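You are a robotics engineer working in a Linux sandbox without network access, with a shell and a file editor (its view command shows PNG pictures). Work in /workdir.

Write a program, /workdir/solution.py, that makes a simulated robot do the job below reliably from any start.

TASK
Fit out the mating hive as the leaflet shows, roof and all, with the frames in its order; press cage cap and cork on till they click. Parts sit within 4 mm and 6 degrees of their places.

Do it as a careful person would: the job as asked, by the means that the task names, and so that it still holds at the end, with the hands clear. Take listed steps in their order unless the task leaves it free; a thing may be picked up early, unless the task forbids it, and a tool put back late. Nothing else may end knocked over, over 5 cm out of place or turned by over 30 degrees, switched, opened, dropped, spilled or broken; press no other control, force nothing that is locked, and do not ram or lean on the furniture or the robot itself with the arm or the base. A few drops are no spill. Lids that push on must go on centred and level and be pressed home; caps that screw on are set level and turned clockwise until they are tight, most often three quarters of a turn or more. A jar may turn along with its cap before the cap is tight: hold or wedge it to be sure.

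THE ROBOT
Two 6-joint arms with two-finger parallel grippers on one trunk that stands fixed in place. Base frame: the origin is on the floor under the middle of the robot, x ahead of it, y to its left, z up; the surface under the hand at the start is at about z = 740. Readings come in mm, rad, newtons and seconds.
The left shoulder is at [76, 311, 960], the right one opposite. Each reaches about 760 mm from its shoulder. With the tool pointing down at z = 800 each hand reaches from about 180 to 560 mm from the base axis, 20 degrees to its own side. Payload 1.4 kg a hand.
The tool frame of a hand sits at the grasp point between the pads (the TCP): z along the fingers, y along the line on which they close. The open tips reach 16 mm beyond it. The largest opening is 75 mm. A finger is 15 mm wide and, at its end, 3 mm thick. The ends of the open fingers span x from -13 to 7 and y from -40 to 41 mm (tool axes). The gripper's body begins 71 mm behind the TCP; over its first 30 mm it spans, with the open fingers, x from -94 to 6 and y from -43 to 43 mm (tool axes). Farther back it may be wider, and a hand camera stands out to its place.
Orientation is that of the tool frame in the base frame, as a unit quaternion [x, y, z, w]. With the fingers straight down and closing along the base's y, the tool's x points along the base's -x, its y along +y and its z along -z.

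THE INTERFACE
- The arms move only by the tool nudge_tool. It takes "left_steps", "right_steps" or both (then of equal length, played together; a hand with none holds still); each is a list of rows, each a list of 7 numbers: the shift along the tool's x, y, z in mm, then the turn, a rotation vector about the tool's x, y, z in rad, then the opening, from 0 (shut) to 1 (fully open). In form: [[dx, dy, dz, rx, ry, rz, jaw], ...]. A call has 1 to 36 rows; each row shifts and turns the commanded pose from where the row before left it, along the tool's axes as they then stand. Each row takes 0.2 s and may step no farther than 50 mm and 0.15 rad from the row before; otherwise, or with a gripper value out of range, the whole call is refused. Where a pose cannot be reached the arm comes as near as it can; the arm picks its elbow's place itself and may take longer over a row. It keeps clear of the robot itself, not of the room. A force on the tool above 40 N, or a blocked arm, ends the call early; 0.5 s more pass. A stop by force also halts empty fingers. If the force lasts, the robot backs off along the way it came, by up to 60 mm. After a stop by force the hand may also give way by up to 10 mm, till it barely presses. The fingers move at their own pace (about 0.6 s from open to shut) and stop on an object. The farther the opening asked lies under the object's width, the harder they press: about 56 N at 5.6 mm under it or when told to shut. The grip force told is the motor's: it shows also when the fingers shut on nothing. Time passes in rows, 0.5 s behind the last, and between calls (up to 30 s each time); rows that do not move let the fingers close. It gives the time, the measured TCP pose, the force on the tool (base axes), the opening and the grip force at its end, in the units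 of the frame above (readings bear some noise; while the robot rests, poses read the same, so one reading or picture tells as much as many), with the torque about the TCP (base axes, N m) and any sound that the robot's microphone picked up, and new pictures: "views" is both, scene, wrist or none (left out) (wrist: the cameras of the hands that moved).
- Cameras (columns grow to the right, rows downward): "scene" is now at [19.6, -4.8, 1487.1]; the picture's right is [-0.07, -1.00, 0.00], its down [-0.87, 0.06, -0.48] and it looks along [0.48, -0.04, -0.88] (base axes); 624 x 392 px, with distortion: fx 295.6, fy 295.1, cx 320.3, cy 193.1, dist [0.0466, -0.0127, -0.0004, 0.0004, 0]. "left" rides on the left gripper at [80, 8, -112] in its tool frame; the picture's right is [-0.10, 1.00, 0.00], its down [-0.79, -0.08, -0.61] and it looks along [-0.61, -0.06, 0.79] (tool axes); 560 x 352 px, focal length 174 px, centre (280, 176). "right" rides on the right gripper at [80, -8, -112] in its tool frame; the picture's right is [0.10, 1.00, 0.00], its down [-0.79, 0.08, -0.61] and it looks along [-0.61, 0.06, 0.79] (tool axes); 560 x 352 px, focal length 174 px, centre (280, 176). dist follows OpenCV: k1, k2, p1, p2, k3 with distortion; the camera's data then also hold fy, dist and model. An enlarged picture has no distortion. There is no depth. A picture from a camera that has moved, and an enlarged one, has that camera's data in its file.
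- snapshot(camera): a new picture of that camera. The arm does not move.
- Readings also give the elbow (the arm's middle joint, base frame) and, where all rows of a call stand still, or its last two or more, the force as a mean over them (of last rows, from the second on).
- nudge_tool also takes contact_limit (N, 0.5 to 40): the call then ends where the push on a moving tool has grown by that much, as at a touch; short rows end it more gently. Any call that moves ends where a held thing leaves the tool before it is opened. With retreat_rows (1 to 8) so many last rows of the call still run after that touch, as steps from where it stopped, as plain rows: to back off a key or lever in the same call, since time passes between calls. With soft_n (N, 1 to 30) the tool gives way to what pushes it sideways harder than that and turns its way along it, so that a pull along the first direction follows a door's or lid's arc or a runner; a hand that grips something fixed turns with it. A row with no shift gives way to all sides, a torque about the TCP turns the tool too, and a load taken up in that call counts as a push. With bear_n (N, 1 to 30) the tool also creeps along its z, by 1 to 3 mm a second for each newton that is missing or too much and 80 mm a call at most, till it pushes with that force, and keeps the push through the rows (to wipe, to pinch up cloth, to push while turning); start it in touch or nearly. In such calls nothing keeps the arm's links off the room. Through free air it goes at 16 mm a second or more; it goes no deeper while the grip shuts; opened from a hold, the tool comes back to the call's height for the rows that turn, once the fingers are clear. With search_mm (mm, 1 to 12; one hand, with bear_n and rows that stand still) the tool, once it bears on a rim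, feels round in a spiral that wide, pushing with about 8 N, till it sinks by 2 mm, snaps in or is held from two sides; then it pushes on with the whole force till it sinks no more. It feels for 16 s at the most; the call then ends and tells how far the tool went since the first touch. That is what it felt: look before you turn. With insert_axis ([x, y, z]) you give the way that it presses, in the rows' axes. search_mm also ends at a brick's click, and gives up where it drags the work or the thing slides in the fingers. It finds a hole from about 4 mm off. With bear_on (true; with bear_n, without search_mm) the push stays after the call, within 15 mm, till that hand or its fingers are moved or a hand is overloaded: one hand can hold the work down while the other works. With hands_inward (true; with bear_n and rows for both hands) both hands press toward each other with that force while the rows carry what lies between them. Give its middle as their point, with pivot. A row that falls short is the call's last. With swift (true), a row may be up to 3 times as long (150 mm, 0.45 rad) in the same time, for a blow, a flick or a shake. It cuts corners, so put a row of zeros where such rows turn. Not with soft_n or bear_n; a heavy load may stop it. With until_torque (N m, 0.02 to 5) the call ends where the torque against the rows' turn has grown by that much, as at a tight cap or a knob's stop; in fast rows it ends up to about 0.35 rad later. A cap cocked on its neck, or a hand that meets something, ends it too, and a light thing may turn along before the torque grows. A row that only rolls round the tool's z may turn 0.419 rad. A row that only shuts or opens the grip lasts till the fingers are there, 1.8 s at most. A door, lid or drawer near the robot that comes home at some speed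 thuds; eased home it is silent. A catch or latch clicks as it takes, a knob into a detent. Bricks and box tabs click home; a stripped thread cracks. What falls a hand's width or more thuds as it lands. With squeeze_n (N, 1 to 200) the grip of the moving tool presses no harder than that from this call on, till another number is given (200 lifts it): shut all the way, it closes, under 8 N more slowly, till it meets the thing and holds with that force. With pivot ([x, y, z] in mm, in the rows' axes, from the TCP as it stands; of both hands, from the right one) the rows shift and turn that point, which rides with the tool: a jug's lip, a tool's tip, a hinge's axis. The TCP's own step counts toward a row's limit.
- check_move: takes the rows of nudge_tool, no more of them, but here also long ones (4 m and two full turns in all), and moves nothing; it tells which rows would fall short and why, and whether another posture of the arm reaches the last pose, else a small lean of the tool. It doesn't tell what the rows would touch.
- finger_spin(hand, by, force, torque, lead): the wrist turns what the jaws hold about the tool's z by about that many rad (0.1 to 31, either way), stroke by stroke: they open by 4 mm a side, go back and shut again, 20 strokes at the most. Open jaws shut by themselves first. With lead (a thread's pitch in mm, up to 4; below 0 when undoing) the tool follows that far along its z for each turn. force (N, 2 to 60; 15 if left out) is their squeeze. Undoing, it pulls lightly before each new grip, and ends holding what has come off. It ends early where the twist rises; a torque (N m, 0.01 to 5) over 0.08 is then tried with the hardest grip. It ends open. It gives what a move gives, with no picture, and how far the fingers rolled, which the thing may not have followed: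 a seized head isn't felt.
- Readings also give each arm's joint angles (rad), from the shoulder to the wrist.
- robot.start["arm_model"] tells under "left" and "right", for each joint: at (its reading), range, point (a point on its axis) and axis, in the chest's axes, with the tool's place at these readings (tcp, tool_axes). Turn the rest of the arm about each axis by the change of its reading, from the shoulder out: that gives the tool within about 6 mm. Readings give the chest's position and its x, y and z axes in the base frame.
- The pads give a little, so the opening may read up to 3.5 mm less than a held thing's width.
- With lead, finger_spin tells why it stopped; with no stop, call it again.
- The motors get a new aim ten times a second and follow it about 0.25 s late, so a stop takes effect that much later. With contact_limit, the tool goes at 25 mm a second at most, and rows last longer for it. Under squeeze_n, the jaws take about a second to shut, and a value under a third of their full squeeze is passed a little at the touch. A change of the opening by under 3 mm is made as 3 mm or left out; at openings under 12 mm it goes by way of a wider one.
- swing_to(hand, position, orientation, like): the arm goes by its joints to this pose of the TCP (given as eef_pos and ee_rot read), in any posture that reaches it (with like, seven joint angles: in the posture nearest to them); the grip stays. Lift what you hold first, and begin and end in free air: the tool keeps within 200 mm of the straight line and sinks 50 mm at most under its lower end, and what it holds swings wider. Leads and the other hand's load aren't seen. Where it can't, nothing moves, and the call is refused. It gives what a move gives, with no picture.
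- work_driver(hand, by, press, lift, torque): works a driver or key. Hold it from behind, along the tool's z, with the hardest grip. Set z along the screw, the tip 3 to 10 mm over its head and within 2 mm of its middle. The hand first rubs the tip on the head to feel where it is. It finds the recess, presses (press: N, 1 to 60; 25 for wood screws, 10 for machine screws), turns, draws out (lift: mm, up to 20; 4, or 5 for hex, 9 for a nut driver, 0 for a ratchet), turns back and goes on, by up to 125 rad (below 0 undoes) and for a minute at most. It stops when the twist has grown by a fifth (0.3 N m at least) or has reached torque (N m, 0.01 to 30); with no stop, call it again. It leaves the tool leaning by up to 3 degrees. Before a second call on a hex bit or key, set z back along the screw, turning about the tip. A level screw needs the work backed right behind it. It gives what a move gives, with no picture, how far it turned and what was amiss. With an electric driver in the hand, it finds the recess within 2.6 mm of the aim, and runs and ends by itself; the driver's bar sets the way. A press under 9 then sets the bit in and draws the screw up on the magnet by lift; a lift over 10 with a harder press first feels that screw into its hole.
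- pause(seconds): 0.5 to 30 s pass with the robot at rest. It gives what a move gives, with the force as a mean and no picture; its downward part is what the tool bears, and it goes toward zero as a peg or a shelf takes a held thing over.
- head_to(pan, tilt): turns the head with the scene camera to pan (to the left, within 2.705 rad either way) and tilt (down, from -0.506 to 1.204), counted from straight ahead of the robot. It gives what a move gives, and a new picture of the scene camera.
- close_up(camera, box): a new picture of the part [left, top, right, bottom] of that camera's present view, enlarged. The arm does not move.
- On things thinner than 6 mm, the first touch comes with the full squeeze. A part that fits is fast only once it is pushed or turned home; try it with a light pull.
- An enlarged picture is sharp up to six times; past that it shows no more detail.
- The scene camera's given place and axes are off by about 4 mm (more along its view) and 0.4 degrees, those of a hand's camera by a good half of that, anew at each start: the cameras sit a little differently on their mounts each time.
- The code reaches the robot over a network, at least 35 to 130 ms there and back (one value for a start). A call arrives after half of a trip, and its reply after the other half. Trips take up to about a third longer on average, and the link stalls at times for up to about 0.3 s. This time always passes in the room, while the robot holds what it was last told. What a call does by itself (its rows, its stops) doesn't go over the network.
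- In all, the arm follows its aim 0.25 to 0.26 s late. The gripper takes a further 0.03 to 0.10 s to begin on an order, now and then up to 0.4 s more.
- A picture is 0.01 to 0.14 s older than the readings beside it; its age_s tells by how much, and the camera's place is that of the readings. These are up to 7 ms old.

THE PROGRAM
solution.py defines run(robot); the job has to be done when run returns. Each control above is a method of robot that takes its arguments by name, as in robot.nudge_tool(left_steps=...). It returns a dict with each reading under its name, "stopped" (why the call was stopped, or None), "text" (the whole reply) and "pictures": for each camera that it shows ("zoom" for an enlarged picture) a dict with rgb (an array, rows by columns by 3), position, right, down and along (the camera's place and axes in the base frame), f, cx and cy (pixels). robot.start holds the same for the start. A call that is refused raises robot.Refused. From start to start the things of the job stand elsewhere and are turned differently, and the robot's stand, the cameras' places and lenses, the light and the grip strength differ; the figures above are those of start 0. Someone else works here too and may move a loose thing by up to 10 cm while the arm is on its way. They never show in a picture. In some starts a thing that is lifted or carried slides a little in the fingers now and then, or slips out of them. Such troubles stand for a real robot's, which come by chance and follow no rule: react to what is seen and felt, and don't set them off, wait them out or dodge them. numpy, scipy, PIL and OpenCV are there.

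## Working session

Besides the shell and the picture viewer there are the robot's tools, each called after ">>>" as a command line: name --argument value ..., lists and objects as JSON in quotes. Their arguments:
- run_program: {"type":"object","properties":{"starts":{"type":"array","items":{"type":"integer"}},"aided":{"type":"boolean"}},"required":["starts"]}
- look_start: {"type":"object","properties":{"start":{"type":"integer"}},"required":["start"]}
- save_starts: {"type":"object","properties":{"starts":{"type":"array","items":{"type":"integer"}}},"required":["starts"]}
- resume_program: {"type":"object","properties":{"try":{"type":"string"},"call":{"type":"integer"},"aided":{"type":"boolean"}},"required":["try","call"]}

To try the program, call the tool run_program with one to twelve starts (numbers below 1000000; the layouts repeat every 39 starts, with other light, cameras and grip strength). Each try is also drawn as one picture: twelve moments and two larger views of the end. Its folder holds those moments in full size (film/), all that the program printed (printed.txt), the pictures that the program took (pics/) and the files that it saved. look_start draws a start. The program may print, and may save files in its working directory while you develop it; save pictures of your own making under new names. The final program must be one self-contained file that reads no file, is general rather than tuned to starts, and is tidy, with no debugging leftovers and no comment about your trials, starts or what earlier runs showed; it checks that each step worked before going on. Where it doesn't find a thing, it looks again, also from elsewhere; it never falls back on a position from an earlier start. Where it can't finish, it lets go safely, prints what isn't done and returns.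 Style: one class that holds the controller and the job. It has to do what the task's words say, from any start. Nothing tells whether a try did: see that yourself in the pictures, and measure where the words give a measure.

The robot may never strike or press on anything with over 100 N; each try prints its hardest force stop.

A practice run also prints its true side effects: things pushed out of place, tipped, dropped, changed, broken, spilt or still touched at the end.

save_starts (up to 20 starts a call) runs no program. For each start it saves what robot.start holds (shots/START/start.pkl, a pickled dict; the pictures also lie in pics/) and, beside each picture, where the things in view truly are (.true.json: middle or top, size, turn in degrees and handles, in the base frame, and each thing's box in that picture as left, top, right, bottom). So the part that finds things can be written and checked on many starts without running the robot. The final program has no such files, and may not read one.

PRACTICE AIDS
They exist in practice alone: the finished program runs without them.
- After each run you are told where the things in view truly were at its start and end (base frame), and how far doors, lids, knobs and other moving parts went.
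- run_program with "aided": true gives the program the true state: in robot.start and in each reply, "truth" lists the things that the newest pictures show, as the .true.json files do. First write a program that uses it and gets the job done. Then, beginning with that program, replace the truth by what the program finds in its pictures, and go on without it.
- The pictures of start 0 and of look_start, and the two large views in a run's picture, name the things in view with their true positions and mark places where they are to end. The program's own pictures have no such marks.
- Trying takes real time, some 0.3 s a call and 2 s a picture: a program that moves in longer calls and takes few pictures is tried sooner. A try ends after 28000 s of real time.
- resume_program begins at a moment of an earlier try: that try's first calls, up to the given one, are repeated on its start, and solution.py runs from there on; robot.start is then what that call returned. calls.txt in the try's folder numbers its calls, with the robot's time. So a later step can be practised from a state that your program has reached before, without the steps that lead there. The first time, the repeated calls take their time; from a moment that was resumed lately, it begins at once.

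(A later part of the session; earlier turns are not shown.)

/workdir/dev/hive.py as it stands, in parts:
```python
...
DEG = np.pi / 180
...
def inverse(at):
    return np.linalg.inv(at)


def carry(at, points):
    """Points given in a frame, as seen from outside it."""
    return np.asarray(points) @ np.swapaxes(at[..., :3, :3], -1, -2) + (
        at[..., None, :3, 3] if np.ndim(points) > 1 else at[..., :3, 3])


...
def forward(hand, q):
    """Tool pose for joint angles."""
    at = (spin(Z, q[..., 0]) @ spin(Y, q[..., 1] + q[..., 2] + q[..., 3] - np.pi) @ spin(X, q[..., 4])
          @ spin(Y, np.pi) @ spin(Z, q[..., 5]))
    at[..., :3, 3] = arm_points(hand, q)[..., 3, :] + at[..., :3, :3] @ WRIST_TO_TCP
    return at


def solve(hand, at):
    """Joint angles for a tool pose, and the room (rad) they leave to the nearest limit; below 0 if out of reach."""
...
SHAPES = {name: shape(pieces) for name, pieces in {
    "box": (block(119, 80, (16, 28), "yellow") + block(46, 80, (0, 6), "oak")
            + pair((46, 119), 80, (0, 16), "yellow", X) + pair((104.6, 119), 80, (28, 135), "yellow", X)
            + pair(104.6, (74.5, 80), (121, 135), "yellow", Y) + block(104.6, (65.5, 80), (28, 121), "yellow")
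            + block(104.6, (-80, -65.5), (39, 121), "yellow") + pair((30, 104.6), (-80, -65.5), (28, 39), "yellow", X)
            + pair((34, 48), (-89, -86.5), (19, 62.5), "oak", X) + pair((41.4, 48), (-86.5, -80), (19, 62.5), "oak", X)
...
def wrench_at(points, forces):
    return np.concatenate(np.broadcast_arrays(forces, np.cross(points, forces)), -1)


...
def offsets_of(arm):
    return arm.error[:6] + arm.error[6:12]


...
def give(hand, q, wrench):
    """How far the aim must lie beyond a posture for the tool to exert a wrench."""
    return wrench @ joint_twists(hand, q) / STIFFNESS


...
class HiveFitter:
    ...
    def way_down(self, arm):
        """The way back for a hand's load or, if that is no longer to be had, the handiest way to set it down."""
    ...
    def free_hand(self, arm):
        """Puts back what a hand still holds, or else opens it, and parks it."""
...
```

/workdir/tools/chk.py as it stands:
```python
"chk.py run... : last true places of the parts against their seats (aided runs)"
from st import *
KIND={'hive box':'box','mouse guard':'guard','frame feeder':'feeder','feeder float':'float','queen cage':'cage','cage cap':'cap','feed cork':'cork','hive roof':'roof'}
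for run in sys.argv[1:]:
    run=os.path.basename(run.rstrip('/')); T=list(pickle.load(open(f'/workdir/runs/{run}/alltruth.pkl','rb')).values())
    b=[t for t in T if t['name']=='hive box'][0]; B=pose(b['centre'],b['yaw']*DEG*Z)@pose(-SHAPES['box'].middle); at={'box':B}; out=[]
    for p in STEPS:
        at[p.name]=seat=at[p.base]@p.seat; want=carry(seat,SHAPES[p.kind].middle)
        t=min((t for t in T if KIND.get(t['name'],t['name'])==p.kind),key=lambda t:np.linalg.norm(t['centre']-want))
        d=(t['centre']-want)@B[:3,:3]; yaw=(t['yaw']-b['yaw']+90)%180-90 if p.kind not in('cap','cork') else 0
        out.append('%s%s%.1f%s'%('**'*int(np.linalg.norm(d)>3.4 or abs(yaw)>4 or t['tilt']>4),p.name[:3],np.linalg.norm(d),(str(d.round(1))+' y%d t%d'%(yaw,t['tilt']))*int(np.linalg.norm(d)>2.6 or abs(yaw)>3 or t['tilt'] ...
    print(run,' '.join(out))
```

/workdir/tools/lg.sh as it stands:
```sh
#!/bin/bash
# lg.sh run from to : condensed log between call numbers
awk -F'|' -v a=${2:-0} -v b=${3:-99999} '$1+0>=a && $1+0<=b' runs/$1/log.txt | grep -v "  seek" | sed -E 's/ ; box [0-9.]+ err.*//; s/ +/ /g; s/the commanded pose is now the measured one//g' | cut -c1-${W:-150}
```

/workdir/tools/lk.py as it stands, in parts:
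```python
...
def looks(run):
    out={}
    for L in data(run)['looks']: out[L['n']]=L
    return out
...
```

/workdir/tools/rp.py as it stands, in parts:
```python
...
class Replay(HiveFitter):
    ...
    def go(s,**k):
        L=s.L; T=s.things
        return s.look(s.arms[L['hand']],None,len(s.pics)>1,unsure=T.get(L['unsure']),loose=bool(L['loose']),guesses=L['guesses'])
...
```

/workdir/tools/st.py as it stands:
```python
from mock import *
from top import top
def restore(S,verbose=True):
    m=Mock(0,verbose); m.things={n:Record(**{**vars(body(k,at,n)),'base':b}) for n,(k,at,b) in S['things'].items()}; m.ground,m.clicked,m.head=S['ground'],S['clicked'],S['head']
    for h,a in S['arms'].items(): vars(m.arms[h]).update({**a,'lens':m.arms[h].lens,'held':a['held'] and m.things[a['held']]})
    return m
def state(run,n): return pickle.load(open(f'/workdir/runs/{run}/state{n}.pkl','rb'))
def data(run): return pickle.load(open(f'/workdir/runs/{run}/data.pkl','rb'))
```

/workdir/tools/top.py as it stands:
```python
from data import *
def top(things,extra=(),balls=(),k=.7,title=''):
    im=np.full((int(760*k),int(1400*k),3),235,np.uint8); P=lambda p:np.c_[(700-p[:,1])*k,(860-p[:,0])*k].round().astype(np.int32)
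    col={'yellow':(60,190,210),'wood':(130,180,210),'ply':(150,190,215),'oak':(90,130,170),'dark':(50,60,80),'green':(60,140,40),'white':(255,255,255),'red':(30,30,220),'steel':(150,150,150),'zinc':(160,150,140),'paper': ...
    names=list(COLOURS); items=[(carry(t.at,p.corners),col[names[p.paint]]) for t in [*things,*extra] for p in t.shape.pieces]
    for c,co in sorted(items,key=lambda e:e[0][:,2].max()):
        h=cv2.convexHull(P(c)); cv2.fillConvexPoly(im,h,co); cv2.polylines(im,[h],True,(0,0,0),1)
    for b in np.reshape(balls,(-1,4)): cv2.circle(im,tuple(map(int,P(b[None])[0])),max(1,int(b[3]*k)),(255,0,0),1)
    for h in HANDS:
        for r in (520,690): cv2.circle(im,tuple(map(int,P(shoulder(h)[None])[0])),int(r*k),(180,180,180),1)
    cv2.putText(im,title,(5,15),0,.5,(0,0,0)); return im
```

```bash
cd /workdir; for r in runs/03[4-7]*; do grep -E "look.*grip.*roof [0-9.]+ rel" $r/log.txt | head -3 | sed -E 's/.*roof [0-9.]+ rel[^T]*TRUE(\[[^]]*\]).*crown.*TRUE(\[[^]]*\] y-?[0-9]+).*/\1 c\2/; s/.*roof [0-9.]+ rel[^T]*TRUE(\[[^]]*\]).*/\1/' | tr '\n' ' '; echo " ${r#runs/}"; done; cd tools; python3 chk.py ../runs/03[3-6]* | grep -oE "^[0-9_a-z]+|\**cro[0-9.]+|\**roo[0-9.]+" | tr '\n' ' '
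```

```text
 034_start118
[10.4 1.9 168.5] [-0.5 -0.9 166.5] c[-0.5 -0.9 135.5] y1 [0.3 -0.3 166.5] c[3 -1.9 135.5] y1  034_start121
 034_start122
[11.4 0.3 171.5] [1.2 -1.1 170.5] c[1.6 1.7 135.5] y1 [5.4 -1.7 165.5] c[4.2 -0.1 135.5] y1  034_start123
[7.1 1.2 171.5] [1.4 -0.3 166.5] c[0 -0.3 135.5] y0 [1.4 -0.3 166.5] c[0 -0.3 135.5] y0  034_start124
 034_start126
[-6.4 -1.1 178.5] [-2.6 1.3 165.5] c[0.6 -0.4 135.5] y0 [-0.5 0.5 169.5] c[0.6 -0.4 135.5] y0  034_start132
 034_start133
[6.2 6.5 165.5] [1.5 -3.2 168.5] c[1.6 -1.7 135.5] y0 [4.3 -3.3 165.5] c[1.6 -1.7 135.5] y0  035_start164
[5.7 -0.3 173.5] [2.1 0 167.5] c[1.2 1.8 135.5] y0 [2.5 1.4 176.5] c[1.2 1.8 135.5] y0  035_start166
[-14 2.8 171.5] [-3.3 0.1 173.5] c[-0.5 -1.4 135.5] y0 [-0.8 -3.4 170.5] c[-0.5 -1.4 135.5] y0  035_start167
[16 1.3 169.5] [0.7 -3.8 170.5] c[-0.2 -0.3 135.5] y1 [2 -2.3 169.5] c[-0.2 -0.3 135.5] y1  035_start168
[7.8 -4.1 172.5] [0.1 -1.7 168.5] c[0.1 -0.3 135.5] y1 [2.3 0.4 173.5] c[0.1 -0.3 135.5] y1  035_start173
[-5 -8.5 172.5] [-2 2.5 165.5] c[3 0.5 135.5] y0 [0 -1.5 169.5] c[2 0.5 135.5] y0  035_start174
[-5.2 -1.4 172.5] [-1.4 0.3 171.5] c[-0.1 0.9 135.5] y-1 [-1.4 0.3 139.5]  035_start175
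[-8 2.5 171.5] [-4 1.5 166.5] c[0 0.5 135.5] y0 [-4 2.5 165.5] c[0 0.5 135.5] y0  035_start178
 036_start183
[-2.6 0.2 172.5] [-6.8 1.7 168.5] c[-0.5 -0.5 135.5] y0 [-3.5 -0.9 168.5] c[-0.5 -0.5 135.5] y0  036_start185
[-9.9 4 168.5] [-4.8 0.2 169.5] c[-2.2 -1.7 135.5] y0 [-3.5 -2.3 163.5] c[-2.2 -1.7 135.5] y0  036_start186
[1 3.1 177.5] [-0.8 -1.6 165.5] c[-1.9 2.2 135.5] y0 [1.2 2.1 170.5] c[-1.9 2.2 135.5] y0  036_start188
 036_start189
[15.2 -3.5 175.5] [2.8 -1.4 172.5] c[-0.4 -3.1 135.5] y1 [0.1 -2.3 171.5] c[-0.4 -3.1 135.5] y1  036_start190
 036_start192
[-6.8 -2.8 173.5] [-2.7 1.3 168.5] c[-1 -0.1 135.5] y-1 [-2.7 1.3 169.5] c[-1 -0.1 135.5] y-1  036_start193
 037_start196
[11 3.5 167.5] [2.2 0.1 165.5] c[0.2 -0.9 135.5] y0 [3.8 -1.1 164.5] c[4.6 -1.7 135.5] y0  037_start200
[-6 -8.2 172.5] [-0.3 -1.4 169.5] c[-0.1 -0.4 135.5] y0 [-0.1 -0.4 135.5]  037_start204
[7.4 3.8 167.5] [-1.2 -2.9 171.5] c[0 -4.5 135.5] y-1 [-1.2 -2.9 140.5]  037_start211
[14 -6.7 167.5] [4 -6.6 166.5] c[-0.8 -5.1 135.5] y3 [1.4 -4.7 167.5] c[-0.8 -5.1 135.5] y3  037_start222
[-6.1 -12.3 172.5] [0 -0.4 165.5] c[0.2 0.6 135.5] y0 [0 -0.4 168.5] c[0.2 0.6 135.5] y0  037_start228
[10.1 2 169.5] [3.6 -0.9 168.5] c[-0.5 -0.1 135.5] y1 [2 -2 166.5] c[-0.5 -0.1 135.5] y1  037_start231
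[8.4 -5.7 185.5] [-1.2 -2.9 179.5] c[0 0.5 135.5] y0 [0.6 -0.3 174.5] c[0 0.5 135.5] y0  037_start233
033_start23 **cro472.1 **roo456.7 033_start26 **cro409.5 **roo383.5 033_start33 **cro405.1 **roo341.6 033_start35 **cro486.8 **roo422.4 034_start118 **cro395.9 **roo436.1 034_start121 cro0.6 roo1.7 034_start122 cro0.8 **roo589.9 034_start123 cro1.7 roo1.0 034_start124 cro2.4 roo1.3 034_start126 **cro389.7 **roo483.2 034_start132 cro1.6 roo0.8 034_start133 cro1.3 **roo406.7 035_start164 cro1.4 roo1.2 035_start166 cro2.2 roo1.4 035_start167 cro1.6 roo1.0 035_start168 cro2.2 roo1.2 035_start173 cro1.7 roo1.3 035_start174 cro1.2 roo2.1 035_start175 cro0.7 roo0.7 035_start178 cro2.1 roo1.9 036_start183 **cro360.5 **roo240.1 036_start185 cro1.7 roo0.9 036_start186 cro0.7 roo2.3 036_start188 cro1.8 roo1.5 036_start189 **cro23.9 **roo444.4 036_start190 cro1.6 roo1.6 036_start192 **cro295.4 **roo306.2 036_start193 cro1.7 roo1.1 
```

```bash
cd /workdir/tools; export OMP_NUM_THREADS=1; grep -n "def wrench_at" -A4 ../dev/hive.py; cat > wt.py <<'EOF'
from st import *
R={}
for run in sorted(glob.glob('/workdir/runs/03[5-7]*')):
    run=os.path.basename(run); D=data(run); LL={L['n']:L for L in D['looks']}; prev=None
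    for n,ctl,arms,t in D['log']:
        if ctl=='nudge_tool' and prev and (n+1 in LL or n+2 in LL):
            L=LL.get(n+1) or LL.get(n+2); h=L['hand']
            if h:
                aim,q,op,held,sag,slack,F,T=arms[h]; q0=prev[h][1]
                if np.abs(q-q0).max()>0.3:
                    at=forward(h,q); S=L['post']
                    c=carry(S['things'][held][1],SHAPES[S['things'][held][0]].centroid) if held and held in S['things'] else at[:3,3]
                    g=give(h,q,wrench_at(c,Z)); R.setdefault(held and (held if 'frame' not in held else 'frame'),[]).append((aim-q,g,np.sign(q-q0)*(np.abs(q-q0)>.05)))
        prev=arms
for k,v in R.items():
    lag,g,s=(np.array(x) for x in zip(*v)); out=[]
    for j in (1,2,3,4):
        m=s[:,j]!=0; A=np.c_[g[m,j],s[m,j]*DEG]; c=np.linalg.lstsq(A,lag[m,j],rcond=None)[0]; out.append('w%.1f s%.2f r%.2f'%(c[0],c[1],np.std(lag[m,j]-A@c)/DEG))
    print(k,len(v),' | '.join(out))
EOF
python3 wt.py
```

```text
1418:def wrench_at(points, forces):
1419-    return np.concatenate(np.broadcast_arrays(forces, np.cross(points, forces)), -1)
1420-
1421-
1422-def drag_loads(kind, poses, points):
None 893 w-1.6 s0.96 r1.71 | w0.2 s0.88 r1.35 | w0.6 s0.83 r1.08 | w0.9 s0.70 r1.38
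float 226 w-8.4 s-1.33 r5.32 | w-7.1 s-0.27 r6.05 | w3.3 s-0.59 r6.72 | w-3.7 s0.94 r5.05
feeder 37 w-1.1 s0.80 r0.71 | w-9.9 s2.81 r4.87 | w-0.4 s-0.54 r4.35 | w3.9 s0.43 r1.10
cork 62 w-7.0 s-0.31 r5.64 | w-3.8 s1.29 r2.81 | w-0.6 s-0.13 r4.84 | w-5.6 s2.93 r5.12
landing board 94 w-6.4 s-0.08 r2.81 | w-6.1 s0.88 r6.50 | w3.6 s-1.23 r8.17 | w1.0 s1.16 r4.41
guard 70 w-8.3 s-0.75 r6.00 | w1.0 s1.05 r3.88 | w2.2 s0.26 r2.60 | w-2.9 s2.25 r4.11
frame 119 w-0.7 s0.85 r0.51 | w2.1 s0.41 r0.96 | w0.2 s0.46 r0.80 | w2.2 s0.17 r0.83
crown board 24 w-3.1 s-0.20 r0.31 | w2.3 s0.32 r0.96 | w-0.2 s0.17 r0.84 | w5.0 s0.15 r0.77
cage 74 w-3.6 s0.64 r3.15 | w-0.7 s0.66 r1.74 | w0.5 s0.41 r3.00 | w1.7 s0.69 r1.48
cap 50 w-5.3 s-0.45 r3.92 | w1.4 s1.34 r3.33 | w5.2 s0.36 r2.47 | w-1.2 s1.59 r1.02
roof 19 w-15.0 s5.11 r1.42 | w2.3 s1.48 r4.27 | w2.1 s0.87 r2.99 | w4.6 s1.16 r2.28
```

```bash
cd /workdir/tools; export OMP_NUM_THREADS=1; cat > wt.py <<'EOF'
from st import *
R={}
for run in sorted(glob.glob('/workdir/runs/03[3-7]*')):
    run=os.path.basename(run); D=data(run); LL={L['n']:L for L in D['looks']}; G=D['log']
    for k in range(1,len(G)-1):
        n,ctl,arms,t=G[k]; prev=G[k-1][2]
        if ctl=='nudge_tool' and G[k+1][1] in('snapshot','close_up') and (n+1 in LL or n+2 in LL):
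            L=LL.get(n+1) or LL.get(n+2); h=L['hand']
            if h:
                aim,q,op,held,sag,slack,F,T=arms[h]; q0=prev[h][1]
                if np.abs(q-q0).max()>0.15:
                    at=forward(h,q); S=L['post']
                    c=carry(S['things'][held][1],SHAPES[S['things'][held][0]].centroid) if held and held in S['things'] else at[:3,3]
                    g=give(h,q,wrench_at(c,Z)); R.setdefault(held and (held if 'frame' not in held else 'frame'),[]).append((aim-q,g,np.sign(q-q0)*(np.abs(q-q0)>.05),F))
for k,v in R.items():
    lag,g,s,F=(np.array(x) for x in zip(*v)); out=[]
    for j in (1,2,3,4):
        m=s[:,j]!=0; A=np.c_[g[m,j],s[m,j]*DEG]; c=np.linalg.lstsq(A,lag[m,j],rcond=None)[0]; out.append('w%.1f s%.2f r%.2f lag%.1f g%.2f'%(c[0],c[1],np.std(lag[m,j]-A@c)/DEG,lag[m,j].mean()/DEG,g[m,j].mean()/DEG))
    print(k,len(v),' | '.join(out),F.mean(0).round(1))
EOF
python3 wt.py
```

```text
None 2014 w0.1 s1.35 r0.74 lag-0.2 g-0.30 | w0.3 s0.90 r0.60 lag-0.3 g-0.20 | w0.2 s0.94 r0.51 lag-0.1 g-0.20 | w0.7 s0.68 r0.61 lag0.1 g-0.00 [-1.1 -0.5 -0.9]
float 286 w-1.4 s0.77 r1.07 lag0.6 g-0.34 | w0.3 s0.60 r0.78 lag-0.1 g-0.22 | w0.4 s0.68 r0.85 lag-0.3 g-0.47 | w0.5 s0.68 r0.69 lag-0.0 g0.01 [-2.   0.2  0.6]
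cork 74 w-1.2 s1.01 r0.94 lag0.4 g-0.28 | w-0.1 s0.52 r0.88 lag-0.0 g-0.18 | w-0.4 s0.54 r0.75 lag0.0 g-0.07 | w0.4 s0.80 r0.58 lag-0.1 g0.16 [-0.9 -0.5  0.4]
cap 60 w-0.9 s0.99 r1.04 lag0.3 g-0.31 | w-0.1 s0.66 r0.61 lag0.0 g-0.19 | w-0.1 s0.76 r0.59 lag0.3 g-0.14 | w0.1 s1.04 r0.57 lag-0.1 g-0.01 [-0.8 -0.8  0.4]
feeder 44 w-2.4 s0.32 r0.57 lag1.0 g-0.32 | w0.3 s0.51 r0.96 lag-0.3 g-0.20 | w0.8 s0.42 r0.81 lag-0.1 g-0.25 | w0.6 s0.28 r0.81 lag-0.1 g-0.04 [-3.5  3.  -0.9]
landing board 126 w-2.9 s0.27 r0.84 lag0.9 g-0.28 | w1.5 s0.69 r0.68 lag-0.1 g-0.18 | w0.4 s0.87 r0.73 lag-0.6 g-0.37 | w0.3 s0.58 r0.81 lag0.1 g0.06 [-1.5  1.   2. ]
guard 86 w-2.3 s0.11 r0.98 lag0.7 g-0.31 | w-0.5 s0.34 r0.92 lag0.1 g-0.20 | w1.2 s0.23 r0.99 lag-0.5 g-0.30 | w0.6 s0.69 r0.77 lag-0.2 g-0.20 [-1.4  0.5  1.1]
frame 134 w-2.2 s0.35 r0.42 lag1.1 g-0.33 | w2.5 s0.41 r1.08 lag-0.8 g-0.22 | w0.4 s0.50 r0.82 lag0.2 g-0.38 | w2.1 s0.22 r0.82 lag-0.2 g-0.02 [-5.8  5.3 -2.9]
crown board 30 w-3.0 s-0.14 r0.31 lag0.8 g-0.31 | w1.8 s0.48 r0.94 lag-0.7 g-0.18 | w-0.4 s0.10 r0.79 lag-0.0 g-0.04 | w4.7 s0.08 r0.80 lag-0.4 g-0.08 [-4.3 -3.2 -1.7]
cage 93 w-1.1 s0.94 r0.87 lag0.4 g-0.31 | w-0.7 s0.69 r0.79 lag0.1 g-0.22 | w0.9 s0.63 r0.75 lag-0.3 g-0.34 | w0.3 s0.80 r0.65 lag0.2 g-0.17 [-0.2  0.8  0.3]
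roof 23 w0.5 s0.22 r1.25 lag-0.4 g-0.30 | w2.6 s0.61 r1.02 lag-0.3 g-0.24 | w2.8 s0.04 r1.28 lag-1.7 g-0.52 | w4.7 s0.38 r0.82 lag0.1 g0.07 [ 1.9 -1.5 -0.9]
```

```bash
cd /workdir/tools; export OMP_NUM_THREADS=1; cat > t2.py <<'EOF'
from rp import *
run='037_start196'; LL=looks(run); L=LL[1706]; L['pre']=L['post']; m=Replay(run,L); a=m.arms['right']
m.order=lambda *a,**k:(_ for _ in ()).throw(KeyError(a))
m.relax=lambda a:None
try: m.free_hand(a)
except Exception: import traceback; traceback.print_exc()
EOF
python3 t2.py 2>&1 | tail -22; cd ..; W=200 tools/lg.sh 037_start196 1685 1716; sed -n 1686,1716p runs/037_start196/calls.txt | tr '\n' ';'; grep -n "RISING =" dev/hive.py
```

```text
    self.set_down(arm, self.way_down(arm), arm.origin.openings[0])
    ~~~~~~~~~~~~~^^^^^^^^^^^^^^^^^^^^^^^^^^^^^^^^^^^^^^^^^^^^^^^^^
  File "/workdir/dev/hive.py", line 2526, in set_down
    self.travel(arm, way[-1] @ inverse(arm.grip))
    ~~~~~~~~~~~^^^^^^^^^^^^^^^^^^^^^^^^^^^^^^^^^^
  File "/workdir/dev/hive.py", line 2065, in travel
    return self.thread(arm, np.concatenate([np.linspace(a, b, 13)[1:] for a, b in zip(path, path[1:])]))
           ~~~~~~~~~~~^^^^^^^^^^^^^^^^^^^^^^^^^^^^^^^^^^^^^^^^^^^^^^^^^^^^^^^^^^^^^^^^^^^^^^^^^^^^^^^^^^
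  File "/workdir/dev/hive.py", line 2078, in thread
    self.drive(arm, path, speed)
    ~~~~~~~~~~^^^^^^^^^^^^^^^^^^
  File "/workdir/dev/hive.py", line 2018, in drive
    self.nudge(arm, aims)
    ~~~~~~~~~~^^^^^^^^^^^
  File "/workdir/dev/hive.py", line 2004, in nudge
    reply = self.order("nudge_tool", **{arm.hand + "_steps": rows[first:first + 36]}, **options)
  File "/workdir/tools/t2.py", line 3, in <lambda>
    m.order=lambda *a,**k:(_ for _ in ()).throw(KeyError(a))
                          ~~~~~~~~~~~~~~~~~~~~~^^^^^^^^^^^^^
  File "/workdir/tools/t2.py", line 3, in <genexpr>
    m.order=lambda *a,**k:(_ for _ in ()).throw(KeyError(a))
KeyError: ('nudge_tool',)
1685|2765 opening 10.6
1690|2776 look r [-0.6 -6.7 2.3] grip[-2 1 0 0 1 0] 0.65 st0.03 float 0.33 err[0 4.2 -7] tilt 67/66 ; roof 0.70 err[-6.8 2.6 0]
1692|2780 settle 11.2>1.6/1
1706|2793 look r [1.3 -0.2 0.7] grip[-4 1 0 0 2 -2] 0.68 st0.04 float 0.42 err[0 3 -5.6] tilt 67/68 ; roof 0.72 err[-6.5 2.8 0]
1706|2793 TROUBLE the right arm doesn't reach
1716|2802 real 3357 cpu 715
1686 2766.5 s nudge_tool;1687 2774.6 s nudge_tool;1688 2775.9 s nudge_tool;1689 2776.0 s snapshot;1690 2776.1 s close_up;1691 2778.6 s nudge_tool;1692 2779.5 s nudge_tool;1693 2781.1 s nudge_tool;1694 2782.0 s nudge_tool;1695 2783.0 s nudge_tool;1696 2783.9 s nudge_tool;1697 2784.9 s nudge_tool;1698 2785.8 s nudge_tool;1699 2786.8 s nudge_tool;1700 2787.7 s nudge_tool;1701 2788.7 s nudge_tool;1702 2789.6 s nudge_tool;1703 2790.4 s swing_to;1704 2792.6 s nudge_tool;1705 2792.6 s snapshot;1706 2792.7 s close_up;1707 2794.7 s swing_to;1708 2795.4 s swing_to;1709 2796.2 s swing_to;1710 2797.0 s swing_to;1711 2797.7 s swing_to;1712 2798.5 s swing_to;1713 2799.2 s swing_to;1714 2800.0 s swing_to;1715 2800.8 s swing_to;1716 2801.5 s swing_to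;1413:RISING = pose(np.outer([0, 14, 32, 55], Z))
```

```bash
cd /workdir/tools; export OMP_NUM_THREADS=1; cat > t2.py <<'EOF'
from rp import *
run='037_start196'; LL=looks(run); L=LL[1706]; m=Replay(run,L); m.go(); a=m.arms['right']
m.order=lambda *a,**k:(_ for _ in ()).throw(KeyError(a))
m.relax=lambda a:None
W=a.origin.leave; q,r=solve('right',W@inverse(a.grip)); print(q/DEG,r,offsets_of(a)/DEG)
W=m.way_down(a); q,r=solve('right',W@inverse(a.grip)); print(W[:,:3,3],q/DEG,r)
try: m.free_hand(a)
except Exception as e: print(repr(e))
EOF
python3 t2.py 2>&1 | tail -22; grep -n "def free_stops" -A28 ../dev/hive.py
```

```text
[[  68.48   76.16   30.41   63.5   -32.93 -107.83]
 [  68.48   75.91   28.65   65.51  -32.93 -107.83]
 [  68.48   75.97   26.26   67.84  -32.93 -107.83]
 [  68.48   76.57   22.77   70.73  -32.93 -107.83]] [0.05 0.04 0.03 0.01] [ 1.39 -1.93  4.42 -4.32 -2.35 -0.48]
[[387.63 186.47 740.  ]
 [387.63 186.47 750.  ]
 [387.63 186.47 760.  ]
 [387.63 186.47 770.  ]] [[  68.48   76.16   30.41   63.5   -32.93 -107.83]
 [  68.48   75.91   28.65   65.51  -32.93 -107.83]
 [  68.48   75.97   26.26   67.84  -32.93 -107.83]
 [  68.48   76.57   22.77   70.73  -32.93 -107.83]] [0.05 0.04 0.03 0.01]
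RuntimeError("the right arm doesn't reach")
1335:def free_stops(kind, rest, obstacles, kept_clear, ground):
1336-    """Ways to set a thing down in one of its rests where the table is free."""
1337-    spots = np.array(list(product(np.arange(230, 700, 20), np.arange(-660, 661, 20), [0])))
1338-    turned = spin(Z, np.arange(0, full_turn(kind, rest), 30 * DEG)) @ rest
1339-    balls = carry_balls(pose(spots)[:, None] @ turned, filling(kind))
1340-    room = np.minimum(gaps(balls, obstacles, 60.0).min(-1), gaps(balls, kept_clear, 60.0).min(-1) + 12)
1341-    reach = np.min([np.abs(np.linalg.norm((spots - shoulder(hand))[:, :2], axis=1) - 400) for hand in HANDS], axis=0)
1342-    merit = np.where((off_table(balls, ground) < -20) & (room > 15), room - (reach[:, None] - 80).clip(0) / 4, -np.inf)
1343-    stops = []
1344-    while np.isfinite(merit).any() and len(stops) < 200:
1345-        best = merit.max(1).argmax()
1346-        stops += [pose(np.outer([0, 12, 30], Z) + spots[best]) @ at for at in turned[np.isfinite(merit[best])]]
1347-        merit[np.linalg.norm(spots - spots[best], axis=1) < 70] = -np.inf
1348-    return stops
1349-
1350-
1351-# ---------------------------------------------------------------- paths through free air
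1352-
1353-def span(hand, first, second):
1354-    """A measure (mm) of the way between two postures."""
1355-    levers = np.array([480, 480, 400, 330, 300, 260])
1356-    return np.linalg.norm((first - second) * levers, axis=-1)
1357-
1358-
1359-def find_path(hand, start, end, clearance, dice):
1360-    """Postures from start to end whose straight joins keep clear; clearance gives the margin of postures."""
1361-    def clear(firsts, seconds):
1362-        counts = (span(hand, firsts, seconds) / 18).astype(int) + 2
1363-        join = np.repeat(np.arange(len(counts)), counts)
```

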